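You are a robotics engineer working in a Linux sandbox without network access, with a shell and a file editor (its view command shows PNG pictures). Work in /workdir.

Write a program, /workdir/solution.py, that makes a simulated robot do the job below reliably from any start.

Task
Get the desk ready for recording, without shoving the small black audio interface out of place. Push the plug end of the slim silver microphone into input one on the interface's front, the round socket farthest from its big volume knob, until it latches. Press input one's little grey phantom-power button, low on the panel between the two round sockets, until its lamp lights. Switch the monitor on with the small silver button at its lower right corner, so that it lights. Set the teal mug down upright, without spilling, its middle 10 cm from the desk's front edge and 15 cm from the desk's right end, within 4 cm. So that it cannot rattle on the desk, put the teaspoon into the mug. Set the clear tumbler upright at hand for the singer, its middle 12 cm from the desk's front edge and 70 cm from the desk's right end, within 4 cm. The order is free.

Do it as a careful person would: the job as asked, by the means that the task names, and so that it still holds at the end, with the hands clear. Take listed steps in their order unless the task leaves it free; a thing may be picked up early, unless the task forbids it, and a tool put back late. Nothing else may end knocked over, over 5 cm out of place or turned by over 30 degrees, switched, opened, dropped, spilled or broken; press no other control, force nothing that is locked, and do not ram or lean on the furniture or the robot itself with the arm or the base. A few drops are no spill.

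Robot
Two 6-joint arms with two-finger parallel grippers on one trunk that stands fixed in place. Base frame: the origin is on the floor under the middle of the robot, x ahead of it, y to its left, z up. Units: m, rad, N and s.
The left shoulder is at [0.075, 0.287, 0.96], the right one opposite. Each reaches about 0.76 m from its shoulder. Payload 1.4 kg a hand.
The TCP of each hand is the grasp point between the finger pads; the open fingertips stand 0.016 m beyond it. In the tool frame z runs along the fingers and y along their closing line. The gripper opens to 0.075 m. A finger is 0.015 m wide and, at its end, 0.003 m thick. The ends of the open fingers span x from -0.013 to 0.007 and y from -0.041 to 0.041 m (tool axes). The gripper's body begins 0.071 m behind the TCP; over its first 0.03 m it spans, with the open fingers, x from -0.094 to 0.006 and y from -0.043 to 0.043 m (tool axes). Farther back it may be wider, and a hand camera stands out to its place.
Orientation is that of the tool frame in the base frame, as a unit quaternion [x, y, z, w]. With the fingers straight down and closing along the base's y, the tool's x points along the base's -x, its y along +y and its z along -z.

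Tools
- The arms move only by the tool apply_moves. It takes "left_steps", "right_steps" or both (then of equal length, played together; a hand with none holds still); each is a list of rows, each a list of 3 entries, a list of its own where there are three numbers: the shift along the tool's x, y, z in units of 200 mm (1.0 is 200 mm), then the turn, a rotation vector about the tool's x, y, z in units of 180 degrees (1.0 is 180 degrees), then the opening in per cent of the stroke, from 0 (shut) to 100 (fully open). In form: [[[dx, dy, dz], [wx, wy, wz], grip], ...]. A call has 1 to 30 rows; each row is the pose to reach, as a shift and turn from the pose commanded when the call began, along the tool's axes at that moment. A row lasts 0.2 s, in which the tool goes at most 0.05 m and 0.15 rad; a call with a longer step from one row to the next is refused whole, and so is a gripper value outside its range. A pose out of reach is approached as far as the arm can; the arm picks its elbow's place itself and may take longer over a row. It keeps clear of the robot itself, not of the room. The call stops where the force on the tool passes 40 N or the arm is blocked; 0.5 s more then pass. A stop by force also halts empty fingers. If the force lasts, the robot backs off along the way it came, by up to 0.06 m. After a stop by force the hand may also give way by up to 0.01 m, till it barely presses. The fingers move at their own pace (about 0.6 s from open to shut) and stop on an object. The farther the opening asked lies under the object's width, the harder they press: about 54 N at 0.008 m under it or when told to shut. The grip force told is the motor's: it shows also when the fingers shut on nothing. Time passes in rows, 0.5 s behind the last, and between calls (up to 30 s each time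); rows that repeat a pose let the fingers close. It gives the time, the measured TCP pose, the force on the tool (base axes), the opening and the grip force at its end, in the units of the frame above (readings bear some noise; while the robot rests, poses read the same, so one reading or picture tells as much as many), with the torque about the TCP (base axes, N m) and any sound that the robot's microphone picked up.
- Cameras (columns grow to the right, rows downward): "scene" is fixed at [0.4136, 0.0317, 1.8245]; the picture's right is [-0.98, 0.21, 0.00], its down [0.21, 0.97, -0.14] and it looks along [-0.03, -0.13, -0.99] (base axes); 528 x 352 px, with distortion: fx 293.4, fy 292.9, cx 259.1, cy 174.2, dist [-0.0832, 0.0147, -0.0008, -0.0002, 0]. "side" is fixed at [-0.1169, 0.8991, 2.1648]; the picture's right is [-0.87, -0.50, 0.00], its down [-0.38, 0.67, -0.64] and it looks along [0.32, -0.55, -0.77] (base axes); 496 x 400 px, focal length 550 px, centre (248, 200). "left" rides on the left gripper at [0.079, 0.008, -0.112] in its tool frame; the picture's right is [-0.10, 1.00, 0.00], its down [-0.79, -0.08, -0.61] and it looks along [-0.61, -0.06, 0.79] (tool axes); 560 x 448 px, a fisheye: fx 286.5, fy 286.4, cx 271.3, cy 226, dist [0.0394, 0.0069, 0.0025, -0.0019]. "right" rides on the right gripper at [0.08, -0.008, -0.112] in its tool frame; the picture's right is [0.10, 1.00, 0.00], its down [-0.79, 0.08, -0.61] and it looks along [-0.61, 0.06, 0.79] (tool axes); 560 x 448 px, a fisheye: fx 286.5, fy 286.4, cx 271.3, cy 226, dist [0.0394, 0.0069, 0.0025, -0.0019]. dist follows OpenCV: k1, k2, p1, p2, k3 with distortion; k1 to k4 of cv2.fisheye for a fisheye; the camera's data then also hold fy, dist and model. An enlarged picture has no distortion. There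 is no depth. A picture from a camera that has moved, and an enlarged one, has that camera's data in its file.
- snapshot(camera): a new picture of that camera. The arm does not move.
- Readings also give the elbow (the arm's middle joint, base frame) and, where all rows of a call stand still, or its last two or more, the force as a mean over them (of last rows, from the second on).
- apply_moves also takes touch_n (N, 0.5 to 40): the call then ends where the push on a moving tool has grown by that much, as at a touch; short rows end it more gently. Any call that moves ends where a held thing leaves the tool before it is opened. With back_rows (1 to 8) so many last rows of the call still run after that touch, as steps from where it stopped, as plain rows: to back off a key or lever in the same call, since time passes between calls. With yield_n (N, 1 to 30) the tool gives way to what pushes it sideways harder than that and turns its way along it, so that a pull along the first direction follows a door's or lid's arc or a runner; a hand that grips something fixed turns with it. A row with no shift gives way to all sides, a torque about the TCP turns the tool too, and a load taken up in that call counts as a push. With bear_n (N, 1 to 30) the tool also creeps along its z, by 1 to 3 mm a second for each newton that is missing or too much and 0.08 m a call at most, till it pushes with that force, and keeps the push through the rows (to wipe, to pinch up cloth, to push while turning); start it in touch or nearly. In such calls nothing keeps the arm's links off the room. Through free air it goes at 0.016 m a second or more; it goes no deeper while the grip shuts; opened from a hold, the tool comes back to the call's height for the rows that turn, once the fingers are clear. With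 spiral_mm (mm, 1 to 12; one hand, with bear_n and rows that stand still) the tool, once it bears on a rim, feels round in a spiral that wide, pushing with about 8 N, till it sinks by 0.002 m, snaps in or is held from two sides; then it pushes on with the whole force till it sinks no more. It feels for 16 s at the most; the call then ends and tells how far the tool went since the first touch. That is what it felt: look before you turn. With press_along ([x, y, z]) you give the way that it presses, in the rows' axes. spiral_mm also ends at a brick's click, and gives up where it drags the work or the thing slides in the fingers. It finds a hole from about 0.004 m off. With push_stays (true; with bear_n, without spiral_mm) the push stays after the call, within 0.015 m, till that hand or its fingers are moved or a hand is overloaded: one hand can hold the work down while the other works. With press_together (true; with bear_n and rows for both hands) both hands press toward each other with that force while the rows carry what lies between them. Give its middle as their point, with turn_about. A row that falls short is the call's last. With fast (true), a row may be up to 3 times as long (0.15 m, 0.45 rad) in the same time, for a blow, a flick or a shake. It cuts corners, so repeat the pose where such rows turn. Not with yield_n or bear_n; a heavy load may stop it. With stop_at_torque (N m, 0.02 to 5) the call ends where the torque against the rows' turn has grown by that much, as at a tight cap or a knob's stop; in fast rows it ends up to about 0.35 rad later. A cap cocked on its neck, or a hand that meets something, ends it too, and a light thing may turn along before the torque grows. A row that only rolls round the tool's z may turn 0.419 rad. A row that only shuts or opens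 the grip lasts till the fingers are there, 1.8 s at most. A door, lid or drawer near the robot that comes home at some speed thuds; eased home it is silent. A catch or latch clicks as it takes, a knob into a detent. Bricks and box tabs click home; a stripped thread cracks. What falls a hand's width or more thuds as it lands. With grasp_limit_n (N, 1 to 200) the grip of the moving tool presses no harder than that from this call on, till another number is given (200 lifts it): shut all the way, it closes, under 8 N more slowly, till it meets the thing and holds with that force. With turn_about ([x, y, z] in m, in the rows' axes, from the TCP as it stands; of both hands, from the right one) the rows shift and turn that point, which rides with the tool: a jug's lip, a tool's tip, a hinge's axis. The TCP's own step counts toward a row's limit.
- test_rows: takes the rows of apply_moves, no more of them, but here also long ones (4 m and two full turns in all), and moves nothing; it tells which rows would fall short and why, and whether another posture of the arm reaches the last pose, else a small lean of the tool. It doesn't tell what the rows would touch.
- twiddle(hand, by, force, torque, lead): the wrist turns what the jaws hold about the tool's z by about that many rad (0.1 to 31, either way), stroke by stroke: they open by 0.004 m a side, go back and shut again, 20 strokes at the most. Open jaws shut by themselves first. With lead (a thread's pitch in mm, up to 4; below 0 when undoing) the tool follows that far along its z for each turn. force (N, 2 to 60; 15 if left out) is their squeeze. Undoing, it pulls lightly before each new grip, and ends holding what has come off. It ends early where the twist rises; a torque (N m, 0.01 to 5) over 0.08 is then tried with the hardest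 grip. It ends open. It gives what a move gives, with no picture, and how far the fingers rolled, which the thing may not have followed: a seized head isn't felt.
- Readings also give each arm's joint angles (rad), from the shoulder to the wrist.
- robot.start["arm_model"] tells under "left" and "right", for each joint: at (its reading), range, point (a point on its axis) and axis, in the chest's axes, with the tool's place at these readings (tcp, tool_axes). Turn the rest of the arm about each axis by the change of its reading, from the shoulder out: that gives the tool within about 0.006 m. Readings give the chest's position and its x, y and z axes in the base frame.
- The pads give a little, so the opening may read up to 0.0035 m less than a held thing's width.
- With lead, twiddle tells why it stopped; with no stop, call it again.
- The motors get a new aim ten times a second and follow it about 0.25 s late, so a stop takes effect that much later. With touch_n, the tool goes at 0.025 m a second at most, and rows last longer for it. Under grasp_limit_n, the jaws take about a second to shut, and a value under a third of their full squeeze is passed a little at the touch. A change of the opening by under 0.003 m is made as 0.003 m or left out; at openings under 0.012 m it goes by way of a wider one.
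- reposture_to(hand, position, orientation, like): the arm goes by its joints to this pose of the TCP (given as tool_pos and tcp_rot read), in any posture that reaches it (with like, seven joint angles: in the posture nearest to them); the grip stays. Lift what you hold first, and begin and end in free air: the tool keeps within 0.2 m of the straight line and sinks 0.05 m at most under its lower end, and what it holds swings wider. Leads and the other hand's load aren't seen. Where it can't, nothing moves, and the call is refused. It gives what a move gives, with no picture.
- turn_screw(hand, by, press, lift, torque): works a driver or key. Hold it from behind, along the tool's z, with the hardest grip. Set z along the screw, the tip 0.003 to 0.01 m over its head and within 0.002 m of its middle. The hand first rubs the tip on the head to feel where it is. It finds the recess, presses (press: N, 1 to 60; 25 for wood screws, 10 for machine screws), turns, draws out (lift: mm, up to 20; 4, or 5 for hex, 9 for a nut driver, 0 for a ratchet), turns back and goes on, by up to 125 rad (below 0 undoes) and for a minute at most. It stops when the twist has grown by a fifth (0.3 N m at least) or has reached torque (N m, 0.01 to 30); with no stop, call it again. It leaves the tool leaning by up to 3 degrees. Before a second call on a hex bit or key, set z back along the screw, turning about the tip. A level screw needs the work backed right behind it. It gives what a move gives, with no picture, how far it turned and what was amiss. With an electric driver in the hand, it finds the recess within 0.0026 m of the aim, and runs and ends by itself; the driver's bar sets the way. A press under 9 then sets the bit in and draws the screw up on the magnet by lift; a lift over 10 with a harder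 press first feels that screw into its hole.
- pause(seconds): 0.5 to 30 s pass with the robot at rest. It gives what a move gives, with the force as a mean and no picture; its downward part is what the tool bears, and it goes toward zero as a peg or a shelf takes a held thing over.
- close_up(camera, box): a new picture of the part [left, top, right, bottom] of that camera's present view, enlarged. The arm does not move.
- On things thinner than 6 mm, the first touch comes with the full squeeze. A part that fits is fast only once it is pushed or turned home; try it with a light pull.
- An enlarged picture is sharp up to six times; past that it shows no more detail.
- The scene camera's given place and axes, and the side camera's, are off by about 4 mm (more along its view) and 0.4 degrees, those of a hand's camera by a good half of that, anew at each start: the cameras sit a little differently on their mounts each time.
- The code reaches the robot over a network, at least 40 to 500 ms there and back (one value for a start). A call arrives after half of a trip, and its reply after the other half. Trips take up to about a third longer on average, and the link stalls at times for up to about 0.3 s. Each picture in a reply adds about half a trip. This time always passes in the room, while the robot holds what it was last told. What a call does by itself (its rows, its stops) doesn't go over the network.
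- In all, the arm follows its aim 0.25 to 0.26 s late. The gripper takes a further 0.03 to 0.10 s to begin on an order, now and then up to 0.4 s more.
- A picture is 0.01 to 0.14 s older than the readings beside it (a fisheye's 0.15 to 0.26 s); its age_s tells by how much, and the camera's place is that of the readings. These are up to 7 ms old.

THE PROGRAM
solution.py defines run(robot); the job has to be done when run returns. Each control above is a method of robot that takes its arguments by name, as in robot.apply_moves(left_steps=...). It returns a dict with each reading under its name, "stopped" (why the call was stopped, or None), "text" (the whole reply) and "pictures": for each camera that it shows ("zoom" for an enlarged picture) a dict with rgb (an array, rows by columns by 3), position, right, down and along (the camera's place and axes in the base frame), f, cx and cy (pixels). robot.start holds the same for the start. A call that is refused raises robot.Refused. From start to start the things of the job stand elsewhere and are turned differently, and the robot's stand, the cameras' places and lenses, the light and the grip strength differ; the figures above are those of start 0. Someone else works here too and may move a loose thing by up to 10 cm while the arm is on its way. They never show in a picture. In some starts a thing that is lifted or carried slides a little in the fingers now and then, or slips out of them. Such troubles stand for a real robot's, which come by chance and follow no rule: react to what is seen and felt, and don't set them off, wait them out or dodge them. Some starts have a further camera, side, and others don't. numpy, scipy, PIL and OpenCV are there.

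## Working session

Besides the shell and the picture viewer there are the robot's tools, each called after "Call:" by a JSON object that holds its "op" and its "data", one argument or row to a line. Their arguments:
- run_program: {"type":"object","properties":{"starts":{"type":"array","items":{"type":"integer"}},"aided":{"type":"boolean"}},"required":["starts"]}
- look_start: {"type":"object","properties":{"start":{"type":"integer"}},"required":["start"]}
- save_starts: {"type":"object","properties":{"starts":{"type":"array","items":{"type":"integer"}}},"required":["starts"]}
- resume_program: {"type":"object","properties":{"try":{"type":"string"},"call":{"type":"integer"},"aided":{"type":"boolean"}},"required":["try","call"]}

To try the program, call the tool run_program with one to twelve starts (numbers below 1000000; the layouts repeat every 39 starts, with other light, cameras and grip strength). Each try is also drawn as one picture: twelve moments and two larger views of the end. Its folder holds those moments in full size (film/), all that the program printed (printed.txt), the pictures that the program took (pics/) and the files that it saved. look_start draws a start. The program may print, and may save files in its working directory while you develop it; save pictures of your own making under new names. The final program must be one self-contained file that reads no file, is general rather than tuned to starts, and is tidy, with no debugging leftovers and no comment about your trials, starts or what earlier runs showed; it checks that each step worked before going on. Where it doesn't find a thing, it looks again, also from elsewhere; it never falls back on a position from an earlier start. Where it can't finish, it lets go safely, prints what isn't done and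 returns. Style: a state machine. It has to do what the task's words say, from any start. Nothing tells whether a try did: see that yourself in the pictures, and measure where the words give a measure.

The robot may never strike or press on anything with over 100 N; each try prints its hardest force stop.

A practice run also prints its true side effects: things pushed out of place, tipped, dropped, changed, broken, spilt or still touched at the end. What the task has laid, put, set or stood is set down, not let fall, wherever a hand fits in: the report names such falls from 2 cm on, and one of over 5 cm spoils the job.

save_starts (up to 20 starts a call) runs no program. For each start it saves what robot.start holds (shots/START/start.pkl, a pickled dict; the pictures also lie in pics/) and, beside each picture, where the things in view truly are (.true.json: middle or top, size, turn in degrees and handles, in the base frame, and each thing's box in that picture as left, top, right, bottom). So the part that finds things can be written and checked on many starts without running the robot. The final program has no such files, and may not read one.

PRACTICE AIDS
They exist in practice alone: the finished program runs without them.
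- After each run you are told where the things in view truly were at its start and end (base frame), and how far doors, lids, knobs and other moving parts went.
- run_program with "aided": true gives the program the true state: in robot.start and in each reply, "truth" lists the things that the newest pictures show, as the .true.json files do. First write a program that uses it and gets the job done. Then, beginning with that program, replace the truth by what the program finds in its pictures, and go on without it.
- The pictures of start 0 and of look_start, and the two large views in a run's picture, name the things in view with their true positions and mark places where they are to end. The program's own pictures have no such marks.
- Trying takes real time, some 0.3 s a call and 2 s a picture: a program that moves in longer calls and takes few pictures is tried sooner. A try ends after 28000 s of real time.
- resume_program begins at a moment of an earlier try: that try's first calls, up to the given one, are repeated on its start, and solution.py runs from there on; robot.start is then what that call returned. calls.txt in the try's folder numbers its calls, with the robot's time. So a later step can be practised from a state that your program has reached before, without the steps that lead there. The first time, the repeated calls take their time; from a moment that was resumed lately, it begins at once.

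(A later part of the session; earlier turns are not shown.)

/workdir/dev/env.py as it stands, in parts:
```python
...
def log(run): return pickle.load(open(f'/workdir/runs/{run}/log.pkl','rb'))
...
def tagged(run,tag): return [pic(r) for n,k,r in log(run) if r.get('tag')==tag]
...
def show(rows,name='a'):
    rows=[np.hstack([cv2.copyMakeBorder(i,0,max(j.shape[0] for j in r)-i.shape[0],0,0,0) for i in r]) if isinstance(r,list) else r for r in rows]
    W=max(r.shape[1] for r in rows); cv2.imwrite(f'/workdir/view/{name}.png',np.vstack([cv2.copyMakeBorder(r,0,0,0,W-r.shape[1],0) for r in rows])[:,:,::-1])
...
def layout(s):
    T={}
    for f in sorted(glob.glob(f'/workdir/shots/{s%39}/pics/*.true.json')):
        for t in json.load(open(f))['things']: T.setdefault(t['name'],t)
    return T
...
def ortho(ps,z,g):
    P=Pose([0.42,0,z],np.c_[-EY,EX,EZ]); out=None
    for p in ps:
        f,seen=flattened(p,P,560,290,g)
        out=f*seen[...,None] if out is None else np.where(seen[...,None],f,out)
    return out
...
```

```bash
cd /workdir; cat src/50_carrying.py src/55_spoon.py; cat dev/env.py; cat dev/p1.py | head -40; cat tools/n.sh tools/c.py tools/pics.py
```

```text
# ---------------------------------------------------------------- carrying

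PINCH_OPENING = 0.026


def look_in_hand(rig, arm, thing, grip):
    """Where a held thing sits in the tool's axes; grip is where it sat before."""
    if not arm.holds:
        raise Setback(f"{thing.name} is not in the hand")
    if thing is SPOON and arm.width < 0.003:
        return grip                               # it has rolled on edge, and shows no outline
    guess = arm.pose @ grip
    picture = rig.close_up(arm.side, guess(thing.posts[:, :3]), 0.012 + thing.posts[:, 3].max())
    pose, share = thing.held(picture, guess)
    note("held", thing, share, guess.inverse()(pose.p) * 1e3, np.degrees(turn_of(guess.R.T @ pose.R)).round(0), arm.width)
    if share < thing.least_held_share:
        raise Setback(f"{thing.name} has slipped in the hand")
    return arm.pose.inverse() @ pose


def low_way(desk, arm, thing, grip, start, end, without=()):
    """The lowest straight way for the hand that takes a held thing from one pose to another, or None."""
    count = int(max(start.gap(end)[0] / 0.02, start.gap(end)[1] / 0.1)) + 2
    for height in (0.015, 0.035, 0.06, 0.09, 0.12):
        poses = [start.toward(end, share).shifted(height * EZ) for share in np.linspace(0, 1, count)]
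        hands = [pose @ grip.inverse() for pose in poses]
        if all(desk.room(thing, pose, without) > 0.008 and desk.hand_room(hand, 0.02, (thing, *without)) > 0.008
               for pose, hand in zip(poses, hands)) and arm.reaches(*hands):
            return hands
    return None


def lay_down(arm, pose, opening):
    """Lower the hand onto a pose until it feels the desk, let go and rise."""
    arm.step_to(pose.shifted(0.012 * EZ))
    arm.touch_down(0.036)
    arm.relax()
    arm.grip(opening)
    arm.glide(arm.aim.shifted(0.04 * EZ), speed=0.05)


def let_go(arm):
    """Lower whatever the hand still holds till it rests on something, and open."""
    with suppress(Setback):
        arm.glide(arm.aim.shifted(-0.012 * EZ), speed=0.03, rest=1)
        arm.touch_down(0.25, 0.005)
        arm.relax()
    arm.grip(arm.width + 0.02)
    arm.glide(arm.aim.shifted(0.04 * EZ), speed=0.05)


# ---------------------------------------------------------------- the mug and the tumbler, pinched by their walls

def off_handle(vessel, tool):
    """Whether a grip, given in the vessel's axes, keeps clear of its handle."""
    return vessel is not MUG or abs(bearing(tool(TIP))) > 50 * DEGREE


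def rim_grips(desk, arm, vessel):
    """Tool poses in the vessel's axes that pinch its wall, the handiest first."""
    pose = desk.place(vessel)
    natural, options = arm.outward(pose.p) - bearing(pose.R[:, 0]), []
    for swing in np.arange(-75, 76, 15):
        for pitch in (22, 10, 34, 0, 45):
            for side in (-1, 1):
                R = tool_turn(natural + swing * DEGREE, pitch * DEGREE)
                tool = Pose(side * vessel.wall * R[:, 1] - vessel.pinch * EZ - R @ TIP, R)
                room = desk.hand_room(pose @ tool, PINCH_OPENING, (vessel,))
                if room > 0.005 and all(off_handle(vessel, Pose(0 * EZ, turn(EZ * a)) @ tool) for a in (-0.3, 0.3)):
                    options.append((abs(swing) + 1.5 * abs(pitch - 22) + 3000 * max(0.025 - room, 0), tool))
    return [tool for _, tool in sorted(options, key=lambda option: option[0])]


def plan_move(rig, desk, vessel, spot):
    """An arm and a grip that take a vessel's middle to a spot, and the pose that it ends in; or None."""
    start = desk.place(vessel)
    riders = (SPOON,) if vessel is MUG and desk.spoon_in_mug() else ()
    for arm in sorted(rig.arms.values(), key=lambda arm: flat_distance(arm.chain.base, spot)):
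        for tool in rim_grips(desk, arm, vessel):
            if not arm.reaches(*((start @ tool).shifted(rise * EZ) for rise in (0, 0.04, 0.09))):
                continue
            for spin in (0.0, -0.4, 0.4, -0.8, 0.8):
                R = turn(EZ * spin) @ start.R
                end = Pose(spot - R @ vessel.middle, R)
                if (desk.room(vessel, end, riders) > 0.005 and arm.reaches(end @ tool, (end @ tool).shifted(0.05 * EZ))
                        and desk.hand_room(end @ tool, PINCH_OPENING, (vessel, *riders)) > 0.008):
                    way = low_way(desk, arm, vessel, tool.inverse(), start, end, riders)
                    if way:
                        return arm, tool, end, way
    return None


def pinch_vessel(rig, arm, vessel, known, tool):
    """Close the fingers on its wall. Gives how far from its known place the hand has found it."""
    arm.opening = STROKE
    arm.travel((known @ tool).shifted(0.09 * EZ))
    seen = look_at(rig, arm.side, vessel, known)
    if not off_handle(vessel, seen.inverse() @ Pose(seen.p, known.R) @ tool):
        raise Setback(f"{vessel.name} has been turned")
    arm.opening = PINCH_OPENING
    arm.step_to(Pose(seen.p, known.R) @ tool.shifted(0.045 * EZ), speed=0.08)
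    seen = Pose(look_at(rig, arm.side, vessel, seen, 0.012).p, known.R)
    arm.step_to(seen @ tool.shifted((vessel.pinch + 0.008) * EZ))
    arm.step_to(seen @ tool, speed=0.03)
    note("pinch", (seen @ tool).inverse()(arm.pose.p) * 1e3, (seen.p - known.p) * 1e3)
    if arm.pose.p[2] > (seen @ tool).p[2] + 0.008:
        raise Setback(f"the fingers do not get astride the wall of {vessel.name}")
    arm.poise()
    arm.grip(0.0, grasp_limit_n=45)
    return seen.p - known.p


def stand_vessel(arm, vessel, grip, start):
    """Set it down under the hand, as upright and as low as it stood at the start, and let go."""
    here = arm.pose @ grip
    down = Pose([*here.p[:2], start.p[2]], turn(EZ * (bearing(here.R[:, 0]) - bearing(start.R[:, 0]))) @ start.R)
    hand = down @ grip.inverse()
    arm.follow([hand.shifted(0.004 * EZ)], speed=0.025)
    arm.lean(np.zeros(3), down.p, hand.shifted(-0.003 * EZ), speed=0.02)
    note("down", (arm.pose.p - hand.p) * 1e3)
    arm.grip(PINCH_OPENING)
    arm.glide(arm.aim.shifted((vessel.pinch + 0.025) * EZ), speed=0.05)


def move_vessel(rig, desk, vessel, plan):
    arm, tool, end, way = plan
    known = desk.places[vessel]
    offset = pinch_vessel(rig, arm, vessel, known, tool)
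    grip = tool.inverse()
    start = arm.pose @ grip
    try:
        grip = look_in_hand(rig, arm, vessel, grip)
        start = arm.pose @ grip
        # The offset is partly the hand's own error, which it will have at the other end too.
        shifts = np.linspace(offset, np.r_[np.clip(offset[:2], -0.008, 0.008), offset[2]], len(way))
        way = [hand.shifted(shift) for hand, shift in zip(way, shifts)]
        arm.lean(vessel.weight * EZ, start.p - 0.05 * EZ, speed=0.03)
        for _ in range(2):
            arm.step_to(way[0], speed=0.03)
        arm.follow(way, speed=0.07, spin=0.25, rest=1)
        desk.places[vessel] = end
        if vessel is MUG and desk.spoon_in_mug():
            desk.places[SPOON] = end @ known.inverse() @ desk.places[SPOON]
        grip = look_in_hand(rig, arm, vessel, grip)
    finally:
        arm.pressing = arm.holds
        if arm.holds:
            stand_vessel(arm, vessel, grip, start)


def plan_making_room(rig, desk, possible):
    """A vessel, and a plan to move it, after which possible(desk) would be true; or None."""
    steps = sorted(product((0.0, 0.05, 0.1), (0.0, -0.05, 0.05, -0.1, 0.1)), key=lambda step: np.hypot(*step))
    for (ahead, aside), vessel in product(steps, GOALS):
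        if vessel in desk.places:
            spot = desk.goal(vessel) + desk.corner.R @ [ahead, aside, 0]
            plan = desk.margin(spot) > 0.06 and plan_move(rig, desk, vessel, spot)
            if plan and possible(desk.imagined(vessel, plan[2])):
                return vessel, plan
    return None


# ---------------------------------------------------------------- the teaspoon, pinched across its handle

SPOON_SLOPE = 66 * DEGREE


def handle_grip(along, yaw, pitch, lean):
    """The tool's pose in the spoon's axes, with the fingers' ends on the desk astride the handle."""
    R = turn(EX * lean * DEGREE) @ tool_turn(yaw, pitch * DEGREE)
    tool = Pose(SPOON.spine(along) - R @ TIP, R)
    return tool.shifted(R[:, 2] * -(tool(hand_shape(PINCH_OPENING))[:, 2].min() + SPOON.level) / R[2, 2])


def can_pinch(desk, arm, spoon, tool):
    pose = spoon @ tool
    ends = pose([[x, y, TIP[2]] for x in (-0.005, 0.005) for y in (-0.016, 0.016)])
    return (desk.margin(ends) > 0.012 and desk.hand_room(pose, PINCH_OPENING, (SPOON,)) > 0.012
            and arm.reaches(pose, pose.shifted(0.035 * EZ), pose.shifted(0.07 * EZ)))


def dipping_grip(desk, arm, spoon):
    """A grip near the handle's end, with the bowl on the camera's side, so that it can be hung into the mug."""
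    for pitch, along in product((-15, -8, 0, 6), (-0.038, -0.031)):
        tool = handle_grip(along, np.pi, pitch, 0)
        if can_pinch(desk, arm, spoon, tool):
            return tool
    return None


def dipped(mug, away):
    """The spoon's pose with its bowl on the mug's bottom and its handle sloping up and away."""
    R = turn(EZ * (away + np.pi)) @ turn(EY * SPOON_SLOPE)
    return Pose(mug.p - 0.015 * heading(away) - MUG.depth * EZ - R @ SPOON.spine(0.07), R)


def plan_dipping(rig, desk):
    """An arm, its grip, the way the handle is to point and a pose from which the mug can be seen; or None."""
    arm, mug = rig.right, desk.place(MUG)
    tool = dipping_grip(desk, arm, desk.place(SPOON))
    for swing in np.radians([0, 15, -15, 30, -30, 45, -45, 60, -60]) if tool else ():
        away = arm.outward(mug.p) + swing
        hand = dipped(mug, away) @ tool
        column = [hand.shifted(rise * EZ - spare * heading(away)) for rise in (0, 0.05, 0.11) for spare in (0, 0.008)]
        if arm.reaches(*column) and desk.hand_room(hand, PINCH_OPENING, (MUG, SPOON)) > 0.01:
            for side in (0.06, -0.06):
                lookout = Pose(mug.p + 0.09 * EZ + side * hand.R[:, 1], tool_turn(away, 12 * DEGREE))
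                if arm.reaches(lookout):
                    return arm, tool, away, lookout
    return None


def plan_turning(rig, desk):
    """An arm, a grip at the spoon's middle and a pose from which the spoon can be dipped; or None."""
    spoon = desk.place(SPOON)
    tilts = sorted(product((0, -12, 12, 24, 36), (0, -9, 9, -18, 18)), key=lambda tilt: abs(tilt[0]) + 2.5 * abs(tilt[1]))
    tools = [handle_grip(along, yaw, *tilt) for tilt, along, yaw in product(tilts, (-0.012, 0.004, -0.028), (0.0, np.pi))]
    grips = [(arm, tool) for arm in (rig.right, rig.left) for tool in tools if can_pinch(desk, arm, spoon, tool)]

    def awkwardness(spot):
        return (flat_distance(spot.p, spoon.p) + 0.03 * spoon.gap(spot)[1]
                + 0.1 * max(abs(wrap(bearing(-spot.R[:, 0]) - rig.right.outward(spot.p))) - 1.0, 0))

    def suitable(spot):
        """Still good for dipping when the spoon ends a little off it."""
        return (desk.margin(spot(SPOON.posts[:, :3])) > 0.025 and desk.room(SPOON, spot) > 0.035
                and all(dipping_grip(desk, rig.right, spot.nudged(np.r_[-0.008, 0, 0, 0, 0, a])) for a in (-0.15, 0.15)))

    spots = [desk.corner @ Pose([x, y, SPOON.level], turn(EZ * yaw)) for x in (0.06, 0.09, 0.12, 0.15)
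             for y in np.arange(0.10, 0.56, 0.05) for yaw in np.radians(np.arange(0, 360, 20))]
    spots = list(islice(filter(suitable, sorted(spots, key=awkwardness)), 30 if grips else 0))
    for (arm, tool), spot in product(grips, spots):
        if can_pinch(desk, arm, spot, tool):
            return arm, tool, spot
    return None


def pick_spoon(rig, desk, arm, tool):
    """Pinch the spoon and lift it a little. Gives the hand's pose at the pinch."""
    known = desk.places[SPOON]
    arm.opening = STROKE
    arm.travel((known @ tool).shifted(0.07 * EZ))
    seen = look_at(rig, arm.side, SPOON, known)
    if abs(wrap(bearing(seen.R[:, 0]) - bearing(known.R[:, 0]))) > 0.25:
        raise Setback("the teaspoon has been turned")
    arm.step_to((upright(seen, SPOON) @ tool).shifted((seen.p[2] - known.p[2] + 0.035) * EZ), speed=0.08)
    seen = look_at(rig, arm.side, SPOON, seen, 0.012)
    level, pinched = upright(seen, SPOON), SPOON.spine(tool(TIP)[0])
    hand = level.shifted(seen(pinched) - level(pinched)) @ tool
    arm.opening = PINCH_OPENING
    arm.step_to(hand.shifted(0.016 * EZ))
    arm.step_to(hand.shifted(0.008 * EZ))
    arm.touch_down(0.024)
    note("touch", (arm.pose.p - hand.p) @ level.R * 1e3, (seen.p - known.p) * 1e3)
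    arm.lean(-0.5 * EZ, arm.pose(TIP))
    arm.grip(0.0, grasp_limit_n=45)
    hand, arm.pressing = arm.pose, False
    arm.glide(arm.aim.shifted(0.022 * EZ), speed=0.04, rest=1)
    return hand


def turn_spoon(rig, desk, plan):
    arm, tool, spot = plan
    hand = pick_spoon(rig, desk, arm, tool)
    try:
        grip = look_in_hand(rig, arm, SPOON, tool.inverse())
        way = low_way(desk, arm, SPOON, tool.inverse(), desk.places[SPOON], spot)
        if way:
            arm.follow(way, speed=0.1, rest=1)
        else:
            arm.travel((spot @ tool).shifted(0.03 * EZ), grip(SPOON.posts[:, :3]), speed=0.12)
        hand, desk.places[SPOON] = spot @ tool, spot
    finally:
        if arm.holds:
            lay_down(arm, hand, 0.018)


def dip_spoon(rig, desk, plan):
    arm, tool, away, lookout = plan
    pinch, grip = pick_spoon(rig, desk, arm, tool), tool.inverse()
    try:
        grip = look_in_hand(rig, arm, SPOON, grip)
        arm.travel(lookout, grip(SPOON.posts[:, :3]), speed=0.15)
        mug = look_at(rig, arm.side, MUG, desk.places[MUG])
        arm.travel((dipped(mug, away) @ grip.inverse()).shifted(0.11 * EZ), grip(SPOON.posts[:, :3]), speed=0.12)
        grip = look_in_hand(rig, arm, SPOON, grip)
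        hand = dipped(mug, away) @ grip.inverse()
        for rise, speed in ((0.095, 0.05), (0.06, 0.05), (0.02, 0.05), (0.0, 0.02)):
            arm.step_to(hand.shifted(rise * EZ), speed)
        note("dip", (arm.pose.p - hand.p) * 1e3, (mug.p - desk.places[MUG].p) * 1e3, rig.snapshot(arm.side), tr("spoon"))
    except Setback:
        if arm.holds:
            arm.travel(pinch.shifted(0.04 * EZ), grip(SPOON.posts[:, :3]), speed=0.12)
            lay_down(arm, pinch, 0.018)
        raise
    arm.grip(0.022)
    arm.glide(arm.aim.shifted(0.04 * EZ - 0.02 * arm.aim.R[:, 2]), speed=0.05)


def look_into_mug(rig, desk):
    """Whether the spoon stands in the mug; its place is noted or forgotten."""
    arm, mug = rig.right, desk.place(MUG)
    desk.places.pop(SPOON, None)
    for swing in (0.0, 0.8, -0.8):
        with suppress(Setback):
            look_down_on(arm, mug.p + 0.10 * EZ, swing)
            picture = rig.close_up(arm.side, mug.p, 0.085)
            away = MUG.spoon_lean(picture, MUG.find(picture, mug, 0.035, 1))
            note("in mug", away, tr("spoon"))
            if away is not None:
                desk.places[SPOON] = dipped(mug, away)
                return True
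    return False
import pickle,glob,json,sys,time
def note(*a): pass
for _f in sorted(glob.glob("/workdir/src/[1-8]*.py")): exec(compile(open(_f).read(),_f,"exec"))
np.set_printoptions(precision=4, suppress=True, linewidth=200); D=np.radians
def log(run): return pickle.load(open(f'/workdir/runs/{run}/log.pkl','rb'))
def pic(r): return Picture(list(r['pictures'].values())[0])
def tagged(run,tag): return [pic(r) for n,k,r in log(run) if r.get('tag')==tag]
def truth(r): return {t['name']:t for t in r.get('truth',[])}
def flat(p,pose,a0,a1,b0,b1,s):
    A,B=np.meshgrid(np.arange(a0,a1,1/s),np.arange(b1,b0,-1/s))
    im=p.sample(p.pixel(pose(np.stack([A,B,0*A],-1)/1e3))).copy()
    return im
def ticks(im,a0,a1,b0,b1,s,step=10):
    im=im.copy()
    for A in range(int(np.ceil(a0/step)*step),int(a1),step): x=int((A-a0)*s); cv2.putText(im,str(A),(x+1,10),0,0.35,(255,255,0)); cv2.line(im,(x,0),(x,14),(255,255,0))
    for B in range(int(np.ceil(b0/step)*step),int(b1),step): y=int((b1-B)*s); cv2.putText(im,str(B),(0,y),0,0.35,(255,255,0)); cv2.line(im,(0,y),(14,y),(255,255,0))
    return im
def show(rows,name='a'):
    rows=[np.hstack([cv2.copyMakeBorder(i,0,max(j.shape[0] for j in r)-i.shape[0],0,0,0) for i in r]) if isinstance(r,list) else r for r in rows]
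    W=max(r.shape[1] for r in rows); cv2.imwrite(f'/workdir/view/{name}.png',np.vstack([cv2.copyMakeBorder(r,0,0,0,W-r.shape[1],0) for r in rows])[:,:,::-1])
def grid(ims,cols,name='a'): show([ims[i:i+cols] for i in range(0,len(ims),cols)],name)
def true_panel(T):
    g=T['audio interface']; a=heading(np.radians(g['yaw'])); R=turn(a*np.radians(g['tilt']-90))@np.c_[a,EZ,np.cross(a,EZ)]
    return Pose(np.array(g['centre'])-R@[0.0895,0.0005,-0.0645],R)
def true_bezel(T):
    o=np.array(T['desk front']['top'])-[0.385,0.25,0.728]
    return Pose(o+[0.722,0.135,0.868],turn(-EZ*0.195)@np.c_[-EY,EZ,-EX])
def overlay(p,pose,edges_of,im=None,k=1):
    im=(p.rgb.copy() if k==1 else cv2.resize(p.rgb,None,fx=k,fy=k,interpolation=cv2.INTER_CUBIC)) if im is None else im
    for line,_,_ in edges_of(pose.inverse()(p.pose.p)):
        for q in p.pixel(pose(line)):
            if np.all(np.abs(q)<5000): cv2.circle(im,tuple(np.round(((q+0.5)*k-0.5)).astype(int)),1,(0,255,0),-1)
    return im
def tool_of(r,side): return Pose(r[side+'_tool_pos'],Rotation.from_quat(r[side+'_tcp_rot']).as_matrix())
def withtool(run,side):
    last=None
    for i,(n,k,r) in enumerate(log(run)):
        if 'left_tool_pos' in r: last=r
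        if n in('snapshot','close_up') and k['camera']==side: yield i,r.get('tag'),pic(r),tool_of(last,side),last[side+'_gripper_width']
def true_mic(T):
    return Pose(np.array(T['condenser microphone']['centre'])+[0.08,0,0],np.c_[EZ,EY,-EX])
def layout(s):
    T={}
    for f in sorted(glob.glob(f'/workdir/shots/{s%39}/pics/*.true.json')):
        for t in json.load(open(f))['things']: T.setdefault(t['name'],t)
    return T
S=[3,5,6,10,14,17,24,26,27,30,33,36]
def ortho(ps,z,g):
    P=Pose([0.42,0,z],np.c_[-EY,EX,EZ]); out=None
    for p in ps:
        f,seen=flattened(p,P,560,290,g)
        out=f*seen[...,None] if out is None else np.where(seen[...,None],f,out)
    return out
def true_pose(T,th):
    if th is MUG:
        t=T['mug']; h=heading(D(t['yaw'])); return Pose(np.r_[(np.array(t['centre'])-0.019*h)[:2],0.823],turn(EZ*D(t['yaw'])))
    if th is TUMBLER: return Pose(np.r_[T['tumbler']['centre'][:2],0.82],np.eye(3))
    if th is SPOON: return Pose(T['teaspoon']['centre'],turn(EZ*D(T['teaspoon']['yaw'])))
    if th is MIC: return Pose(T['condenser microphone']['centre'],np.eye(3))
    t=T['audio interface']; return Pose(t['centre'],turn(EZ*D(t['yaw']+90)))
def P_(run,i):
    n,k,r=log(run)[i]; return Picture(list(r['pictures'].values())[0])
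exec(open('dev/env.py').read())
def setup(s):
    st=pickle.load(open(f'shots/{s}/start.pkl','rb'))
    class Rb: start=st
    rig=Rig(Rb); T=layout(s); desk=Desk(); X,Y,_=T['desk front']['top']; desk.corner=level_pose(X-0.13,Y-0.67,0)
    for th in (MUG,TUMBLER,SPOON,MIC,INTERFACE): desk.places[th]=upright(true_pose(T,th),th)
    return rig,desk
def tilt(tool): return (round(np.degrees(np.arcsin(-tool.R[2,0]))),round(np.degrees(np.arcsin(tool.R[2,1]))))
if __name__=='__main__':
  for s in range(39):
    rig,desk=setup(s); t=time.time(); g=dipping_grip(desk,rig.right,desk.places[SPOON])
    if g: o=f"dip {tilt(g)}"
    else:
        p=plan_turning(rig,desk); o="NONE" if p is None else f"turn {p[0].side[0]} {tilt(p[1])} d{flat_distance(p[2].p,desk.places[SPOON].p):.2f} a{np.degrees(p[2].gap(desk.places[SPOON])[1]):.0f} low{low_way(desk,p[0],SPOON,p[1].inverse(),desk.places[SPOON],p[2]) is not None:d}"
    G=handle_grip(-0.038,np.pi,-15,0).inverse(); sw=lambda r: r and round(np.degrees(r[0]-rig.right.outward(desk.places[MUG].p)))
    m=desk.places[MUG]; d0=sw(plan_dipping(desk,rig.right,G)); sp=desk.places.pop(SPOON)
    pm=plan_vessel(desk,rig.right,MUG,desk.goal(MUG)); desk.places[MUG]=Pose(desk.goal(MUG),m.R); d1=sw(plan_dipping(desk,rig.right,G)); fr=desk.room(SPOON,sp); del desk.places[MIC]
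    pt=plan_vessel(desk,rig.left,TUMBLER,desk.goal(TUMBLER))
    print(s,o,'| mug',pm and (tilt(pm[0]),pm[1]),d0,d1,round(fr*1e3),'| tum',pt and (tilt(pt[0]),pt[1]),round(time.time()-t,1))
#!/bin/bash
# n.sh RUN [grep-pattern]
grep -v '^ *[~^]' /workdir/runs/$1/notes.txt | grep -v ' find \| cal \| survey scene' | cut -c1-${W:-170}
import sys,pickle,numpy as np,re
# c.py run first last side
L=pickle.load(open(f'/workdir/runs/{sys.argv[1]}/log.pkl','rb')); side=sys.argv[4]
for i in range(int(sys.argv[2]),int(sys.argv[3])+1):
    n,k,r=L[i]
    if n in('close_up','snapshot'): continue
    if 'refused' in r: print(i,n,r['refused'][:200]); continue
    extra=' '.join(l for l in r['text'].split('\n') if not re.match(r'(time|left_|right_|chest|truth)',l))[:int(sys.argv[5]) if len(sys.argv)>5 else 0]
    print(i,r['by'][2:5],len(k.get(side+'_steps',[])),r[side+'_tool_pos'],r[side+'_wrist_force'],r[side+'_moment'],[r[side+'_joint angles'][j] for j in (0,1,3,4,5,6)],extra)
import sys,pickle,cv2,numpy as np,glob
# pics.py cols size run:sel,sel,.. run:...   sel = call number or calling function name
cols,size=int(sys.argv[1]),int(sys.argv[2]); ims=[]
for arg in sys.argv[3:]:
  pat,sel=arg.split(':'); sel=sel.split(',')
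  for d in sorted(glob.glob(f'/workdir/runs/{pat}*' if '_' not in pat else f'/workdir/runs/{pat}')):
    run=d.split('/')[-1]; got=[]
    for i,(n,k,r) in enumerate(pickle.load(open(d+'/log.pkl','rb'))):
        if r.get('pictures') and n!='start' and (str(i) in sel or any(f in sel for f in r.get('by',[])[:5])):
            im=list(r['pictures'].values())[0]['rgb'][:,:,::-1]; s=size/max(im.shape[:2]); im=cv2.resize(im,None,fx=s,fy=s,interpolation=cv2.INTER_AREA if s<1 else cv2.INTER_CUBIC)
            cv2.putText(im,f"{run.replace('start','')} #{i}",(3,12),0,0.4,(0,255,255),1); got.append(im)
    ims+=got[-1:] if 'last' in sel else got[:1] if 'first' in sel else got
H=max(i.shape[0] for i in ims);W=max(i.shape[1] for i in ims)
while len(ims)%cols: ims.append(np.zeros((H,W,3),np.uint8))
ims=[cv2.copyMakeBorder(i,0,H-i.shape[0],0,W-i.shape[1],0) for i in ims]
cv2.imwrite('/workdir/view/a.png',np.vstack([np.hstack(ims[i:i+cols]) for i in range(0,len(ims),cols)])); print(len(ims))
```

```bash
cd /workdir; python3 tools/pics.py 3 420 035_start1:284,286 035_start9:197,198,199,228; W=200 tools/n.sh 035_start1 | sed -n '/switch_monitor_on/,$p' | head -20; W=220 tools/n.sh 035_start9 | grep -A22 '== plug_in' | head -50
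```

```text
3
#278 t436 == switch_monitor_on
#281 t443 bezel [463.6 537.5 161.2]
#283 t447 bezel [469.8 543.8 156.5]
#283 t447 lamp 88 210
#286 t451 SETBACK the monitor's button is not in sight
#286 t451 == recover
#286 t451 == look
#293 t461 == choose
#293 t461 == switch_monitor_on
#296 t468 bezel [464.3 537.5 161.3]
#298 t472 bezel [469.9 543. 156.4]
#298 t472 lamp 86 204
#302 t478   line [0.43 0.689 0.327]
#304 t480 SETBACK the monitor's button is not in sight
#304 t480 == recover
#304 t480 == look
#311 t490 == choose
#311 t490 == switch_monitor_on
#314 t497 bezel [464.1 537.2 161.6]
#316 t501 bezel [469.5 543.6 156.6]
#185 t315 == plug_in
#189 t324 mic [1.3 1.4 5.6] [-28.2 -2.7  0. ]
#191 t328 mic [-1.  2.6 5.8] [-28.  -2.8 -0.1]
#195 t335 held microphone 0.865 [-0.594 -0.031 -1.4 ] [ 1. -1. -0.] 0.0183
#197 t340 plug [ 2.5 12.7 17. ] [7. 1. 1.] 0.927 <box [0.501, -0.053, 0.761] y-85.0 t90>
#209 t360 SETBACK the interface's panel is not in sight
#209 t360 == recover
#209 t360 == look_past_hand
#215 t369 == choose
#215 t369 == plug_in
#218 t378 mic [1.1 1.7 5.3] [-29.6 -2.6 -0.2]
#220 t382 mic [-1.  1.8 5.7] [-29.4 -2.8 -0.3]
#224 t389 held microphone 0.888 [ 0.466 -1.339 -0.979] [ 2. -0. -1.] 0.0183
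#226 t394 plug [ 2.3 9. 14.8] [ 6. -1. 1.] 0.909 <box [0.501, -0.053, 0.761] y-85.0 t90>
#238 t413 SETBACK the interface's panel is not in sight
#238 t413 == recover
#238 t413 == look_past_hand
#244 t423 == choose
#244 t423 == plug_in
#247 t431 mic [1.6 1.7 5.3] [-23.5 -2.4 -0.5]
#249 t435 mic [-1.  1.9 6. ] [-22.9 -2.9 -0.6]
#253 t442 held microphone 0.859 [-2.  0.3 -0.8] [-1. 0. -1.] 0.0186
#255 t446 plug [-1.7 9.3 15.8] [ 7. -0. 2.] 0.939 <box [0.501, -0.053, 0.761] y-85.0 t90>
#257 t449 plug [ 1. -1.1 21.5] [1. 0. 1.] 0.948 <box [0.501, -0.053, 0.761] y-85.0 t90>
#259 t452 SETBACK the left arm stopped early: out of reach
#259 t452 == recover
#267 t463 SETBACK the left arm stopped early: out of reach
#267 t463 == recover
#267 t463 == look_past_hand
#268 t464 SETBACK the left arm stopped early: out of reach
#268 t464 == recover
#268 t464 == look
#288 t492 == choose
#288 t492 == plug_in
#288 t492 == fetch_microphone
#288 t492 SETBACK the hands cannot get at the microphone
#288 t492 == recover
#288 t492 == look
#292 t492 == choose
#292 t492 == plug_in
#292 t492 == fetch_microphone
#292 t492 SETBACK the hands cannot get at the microphone
#292 t492 == recover
#292 t492 == look
#296 t492 == choose
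#296 t492 == plug_in
#296 t492 == fetch_microphone
#296 t492 SETBACK the hands cannot get at the microphone
#296 t492 == recover
#296 t492 == look
```

View /workdir/view/a.png

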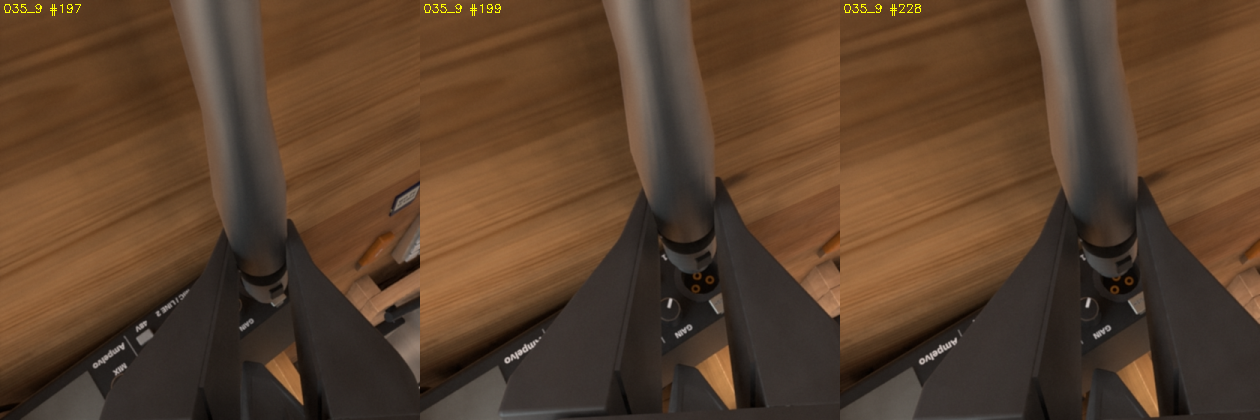

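```bash
cd /workdir; W=220 tools/n.sh 035_start9 | grep -A12 '== fetch' | head -24; python3 - <<'E'
exec(open('dev/env.py').read())
L=log('035_start1')
print([(i,n) for i,(n,k,r) in enumerate(L) if 278<i<306])
E
python3 tools/pics.py 4 330 035_start1:281,283,286,304
```

```text
#125 t205 == fetch_microphone
#128 t215 mic [ 2.4 0.8 -2.9] [ 7.4 -2.5 -1.7]
#130 t220 mic [-0.8 2.3 -1.7] [ 8. -2.7 -1.5]
#134 t226 held microphone 0.957 [-0.3 -2. -3.6] [ 7. -2. 1.] 0.0186
#144 t242 == look
#152 t252 == choose
#152 t252 == switch_phantom_on
#167 t279 touch [5.7 3.6 1. ]
#170 t286 hold [-4.4 8.6 -7.1] <box [0.5, -0.053, 0.763] y-85.0 t90>
#178 t304   line [0.2 1.1 7.4]
#180 t307   line [-0.089 0.674 -1.379]
#181 t307 gap [-0.1 -0.4 13.5]
#182 t310   ! click  ['glide', 'aim_joints', 'lean', 'press']
--
#288 t492 == fetch_microphone
#288 t492 SETBACK the hands cannot get at the microphone
#288 t492 == recover
#288 t492 == look
#292 t492 == choose
#292 t492 == plug_in
#292 t492 == fetch_microphone
#292 t492 SETBACK the hands cannot get at the microphone
#292 t492 == recover
#292 t492 == look
[(279, 'apply_moves'), (280, 'apply_moves'), (281, 'close_up'), (282, 'apply_moves'), (283, 'close_up'), (284, 'apply_moves'), (285, 'close_up'), (286, 'apply_moves'), (287, 'apply_moves'), (288, 'apply_moves'), (289, 'apply_moves'), (290, 'reposture_to'), (291, 'close_up'), (292, 'close_up'), (293, 'close_up'), (294, 'apply_moves'), (295, 'apply_moves'), (296, 'close_up'), (297, 'apply_moves'), (298, 'close_up'), (299, 'apply_moves'), (300, 'close_up'), (301, 'apply_moves'), (302, 'apply_moves'), (303, 'close_up'), (304, 'apply_moves'), (305, 'apply_moves')]
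4
```

View /workdir/view/a.png

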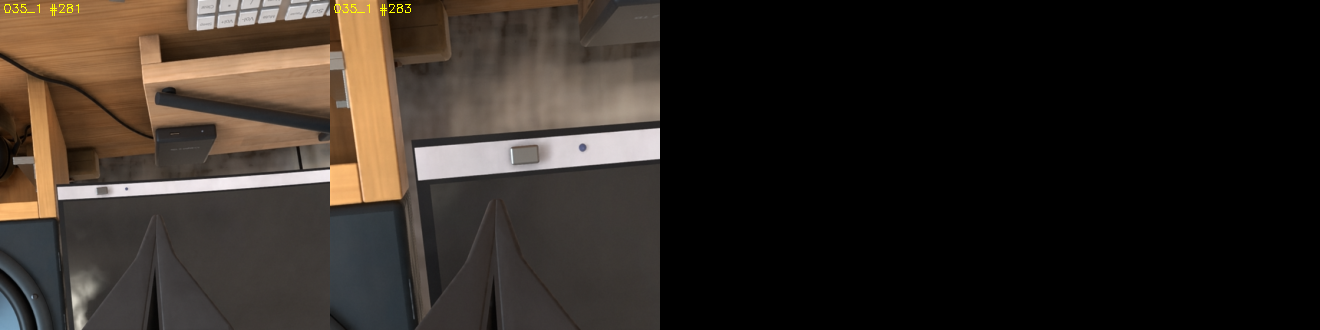

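```bash
cd /workdir; python3 tools/pics.py 3 400 035_start1:285,300,303
```

```text
3
```

View /workdir/view/a.png

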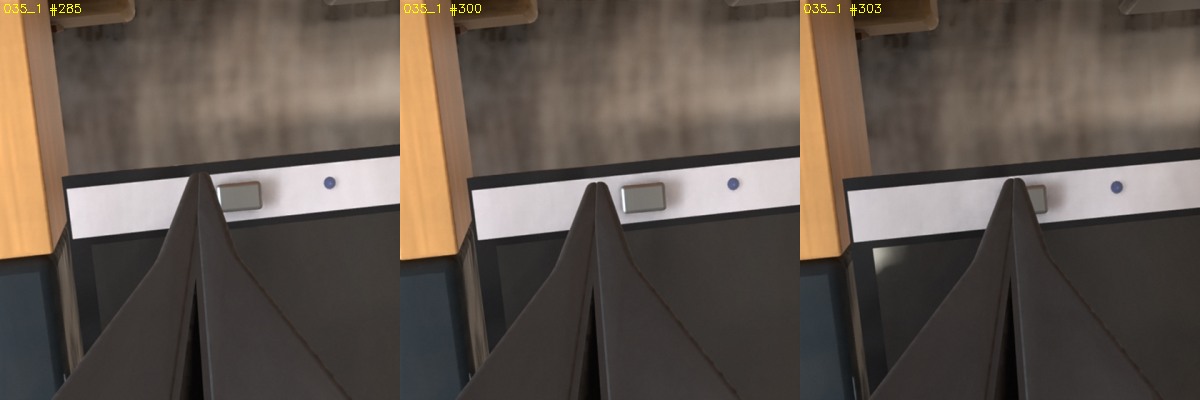

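```bash
cd /workdir; python3 - <<'E'
exec(open('dev/env.py').read())
T=layout(0)
for n,t in T.items():
    c=t.get('centre') or t.get('top')
    print(n,np.round(np.array(c)-[0.255,-0.42,0.728],3),t.get('size'),t.get('yaw'))
run=[r for r in glob.glob('runs/025*')][0].split('/')[-1]
ps=tagged(run,'tile'); im=ortho(ps,0.728,1.0); show([im])
E
```

```text
audio interface [0.3   0.363 0.033] [0.213, 0.043, 0.129] -84.0
mug [0.139 0.081 0.047] [0.116, 0.078, 0.095] 103.0
desk front [0.13 0.67 0.  ] [1.22, 0.22] -90.0
teaspoon [0.081 0.273 0.007] [0.14, 0.029, 0.014] 14.0
tumbler [0.194 0.727 0.046] [0.08, 0.078, 0.092] -91.0
condenser microphone [0.077 0.62  0.01 ] [0.02, 0.021, 0.16] -90.0
input one gain knob [0.225 0.423 0.052] None None
input two gain knob [0.229 0.38  0.053] None None
monitor mix knob [0.232 0.361 0.052] None None
main volume knob [0.237 0.291 0.048] None None
memory card [0.291 0.602 0.001] [0.024, 0.002, 0.032] -78.0
headphone volume knob [0.242 0.262 0.055] None None
headphone plug [0.247 0.262 0.027] [0.01, 0.03, 0.046] -84.0
```

View /workdir/view/a.png

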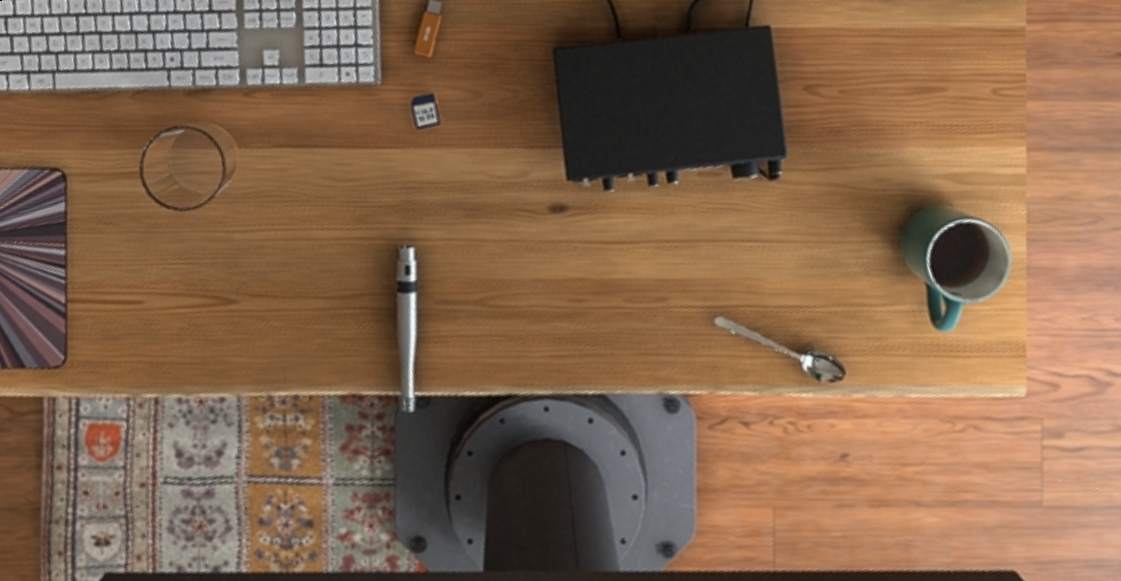

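```bash
cd /workdir; python3 - <<'E'
exec(open('dev/env.py').read())
import re
for run in ('035_start1','035_start9'):
  L=log(run); seen=0
  for i,(n,k,r) in enumerate(L):
    if 'text' in r and 'other arm' in r['text'] and n!='start':
        seen+=1
        if seen in (1,2,3,5): print(run,i,r['by'][2:6],list(k),len(list(k.values())[0]),[l for l in r['text'].split('\n') if 'other arm' in l][0][:420])
  print(run,seen)
E
W=200 tools/n.sh 035_start1 | sed -n '/== plug_in/,/== set_tumbler/p' | head -60
```

```text
035_start1 154 ['run_up', 'enter', 'plug_microphone', 'plug_in'] ['left_steps'] 8 left hand out of reach, approached as far as the arm can: row 3 (row 3: the arm would meet the other arm; short by 0.004 m and 0.017 rad)
035_start1 215 ['glide', 'aim_joints', 'lean', 'push'] ['left_steps'] 4 left hand out of reach, approached as far as the arm can: row 2 (row 2: the arm would meet the other arm; short by 0.009 m and 0.017 rad)
035_start1 217 ['glide', 'aim_joints', 'lean', 'bear_on_lid'] ['right_steps'] 4 right hand out of reach, approached as far as the arm can: row 1 (row 1: the arm would meet the other arm; short by 0.006 m and 0.017 rad)
035_start1 221 ['glide', 'aim_joints', 'lean', 'bear_on_lid'] ['right_steps'] 4 right hand out of reach, approached as far as the arm can: row 1 (row 1: the arm would meet the other arm; short by 0.008 m and 0.035 rad)
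035_start1 10
035_start9 258 ['glide', 'run_up', 'line_up', 'approach'] ['left_steps'] 3 left hand out of reach, approached as far as the arm can: row 1 (row 1: the arm would meet the other arm; short by 0.005 m and 0.017 rad)
035_start9 259 ['glide', 'follow', 'plug_microphone', 'plug_in'] ['left_steps'] 15 left hand out of reach, approached as far as the arm can: row 1 (row 1: the arm would meet the other arm; short by 0.005 m and 0.0 rad)
035_start9 267 ['glide', 'let_go', 'recover', 'run'] ['left_steps'] 7 left hand out of reach, approached as far as the arm can: row 5 (row 5: the arm would meet the other arm; short by 0.009 m and 0.0 rad)
035_start9 269 ['glide', 'travel', 'park', 'clear_away'] ['left_steps'] 6 left hand out of reach, approached as far as the arm can: row 1 (row 1: the arm would meet the other arm; short by 0.008 m and 0.0 rad)
035_start9 5
#133 t213 == plug_in
#137 t221 mic [ 1.6 -13.3  3.7] [ 7.8 -1.5 -2. ]
#139 t225 mic [ 0.2 -14.1  3.7] [ 7.8 -1.8 -2.2]
#143 t231 held microphone 0.829 [ 0.88 -0.527 -0.663] [-0. -1. 0.] 0.0184
#145 t236 plug [-9.4 11.6 23.5] [3. 0. 3.] 0.886 <box [0.551, -0.109, 0.751] y-81.0 t90>
#147 t238 plug [ 2.6 -1.5 19.8] [ 0. 1. -1.] 0.87 <box [0.551, -0.109, 0.751] y-81.0 t90>
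#149 t242   line [-2.7 1.3 -4.3]
#151 t246   line [-0.212 0.327 0.042]
#152 t246 plug [0.7 0. 4.7] [ 0. 0. -0.] 0.878 <box [0.551, -0.109, 0.751] y-81.0 t90>
#166 t268 SETBACK the left arm stopped early: out of reach
#166 t268 == recover
#166 t268 == look_past_hand
#172 t277 == choose
#172 t277 == plug_in
#175 t285 mic [ 1.6 -13.8  4. ] [ 7.8 -1.6 -2.3]
#177 t289 mic [ -0.1 -14.3  3.6] [ 8. -1.8 -2.4]
#181 t295 held microphone 0.871 [ 0.9 -1.5 -0.7] [ 4. -1. -0.] 0.0184
#183 t299 plug [-8.2 9.9 24.3] [3. 1. 3.] 0.873 <box [0.551, -0.109, 0.751] y-81.0 t90>
#185 t301 plug [ 0.9 -2. 19.1] [ 0. 1. -0.] 0.897 <box [0.551, -0.109, 0.751] y-81.0 t90>
#187 t305   line [-3.1 -0.3 -3. ]
#189 t309   line [0.4 1.5 0.5]
#190 t309 plug [-0.7 0.4 4.2] [-0. 0. 0.] 0.878 <box [0.551, -0.109, 0.751] y-81.0 t90>
#192 t313   aim [-0.8 -0.2] [ 0.2 -1.6 -2.8]
#194 t315 plug [ 1. -1.7 -2.8] [ 0. 1. -0.] 0.869 <box [0.551, -0.109, 0.751] y-81.0 t90>
#197 t320   aim [-1.4 -0.2] [-0.1 -2.5 -1.4]
#199 t322 plug [-1.4 -2.2 -2.4] [ 1. 1. -0.] 0.85 <box [0.551, -0.109, 0.751] y-81.0 t90>
#202 t327   aim [-0.8 -0.8] [ 0.2  -0.722 -1.156]
#204 t329 plug [-0.6 -0.6 -2.7] [ 0. 1. -0.] 0.838 <box [0.551, -0.109, 0.751] y-81.0 t90>
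#207 t334   aim [-0.8 0.4] [-0.056 -0.86 -1.372]
#209 t336 plug [-0.8 -0.7 -2.7] [ 0. 1. -0.] 0.863 <box [0.551, -0.109, 0.751] y-81.0 t90>
#212 t342   aim [-0.2 -0.2] [ 1. -0.6 -1.5]
#214 t343 plug [-0.2 -0.1 -8.4] [-1. 0. 0.] 0.863 <box [0.551, -0.109, 0.751] y-81.0 t90>
#215 t345 push 4
#216 t345 plug [ -0.3 -0.1 -11.1] [-0. -0. 0.] 0.869 <box [0.551, -0.109, 0.751] y-81.0 t90>
#217 t346 push 5
#218 t346 plug [ -0.3 -0.1 -11.1] [-1. -0. 0.] 0.869 <box [0.551, -0.109, 0.751] y-81.0 t90>
#219 t348 push 6
#220 t348 plug [ -0.3 -0. -11.3] [-1. -0. 0.] 0.875 <box [0.551, -0.109, 0.751] y-81.0 t90>
#221 t349 push 7
#222 t349 plug [ -0.3 -0.1 -11.4] [-1. -0. 0.] 0.875 <box [0.551, -0.109, 0.751] y-81.0 t90>
#223 t351 push 8
#224 t351 plug [ -0.3 -0. -11.5] [-1. -0. 0.] 0.875 <box [0.551, -0.109, 0.751] y-81.0 t90>
#225 t352 push 9
#226 t352 plug [ -0.3 -0.1 -11.6] [-1. -0. 1.] 0.869 <box [0.551, -0.109, 0.751] y-81.0 t90>
#227 t354 push 10
#228 t354 plug [ -0.3 -0. -11.6] [-1. -0. 1.] 0.875 <box [0.551, -0.109, 0.751] y-81.0 t90>
#230 t357 push 12
#231 t357 plug [ -0.3 -0. -11.8] [-1. -0. 1.] 0.869 <box [0.551, -0.109, 0.751] y-81.0 t90>
#234 t363   ! snap  ['glide', 'aim_joints', 'lean', 'relax']
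#236 t365 plug [ 0.  -0.3 -12.6] [-1. -0. 0.] 0.909 <box [0.551, -0.109, 0.751] y-81.0 t90>
#236 t365 seated -0.0126
#238 t367 pic  <mic [0.405, -0.042, 0.751] y-81.0 t90> <box [0.551, -0.109, 0.751] y-81.0 t90>
#238 t367 == look
#253 t395 == choose
#253 t395 == set_tumbler
```

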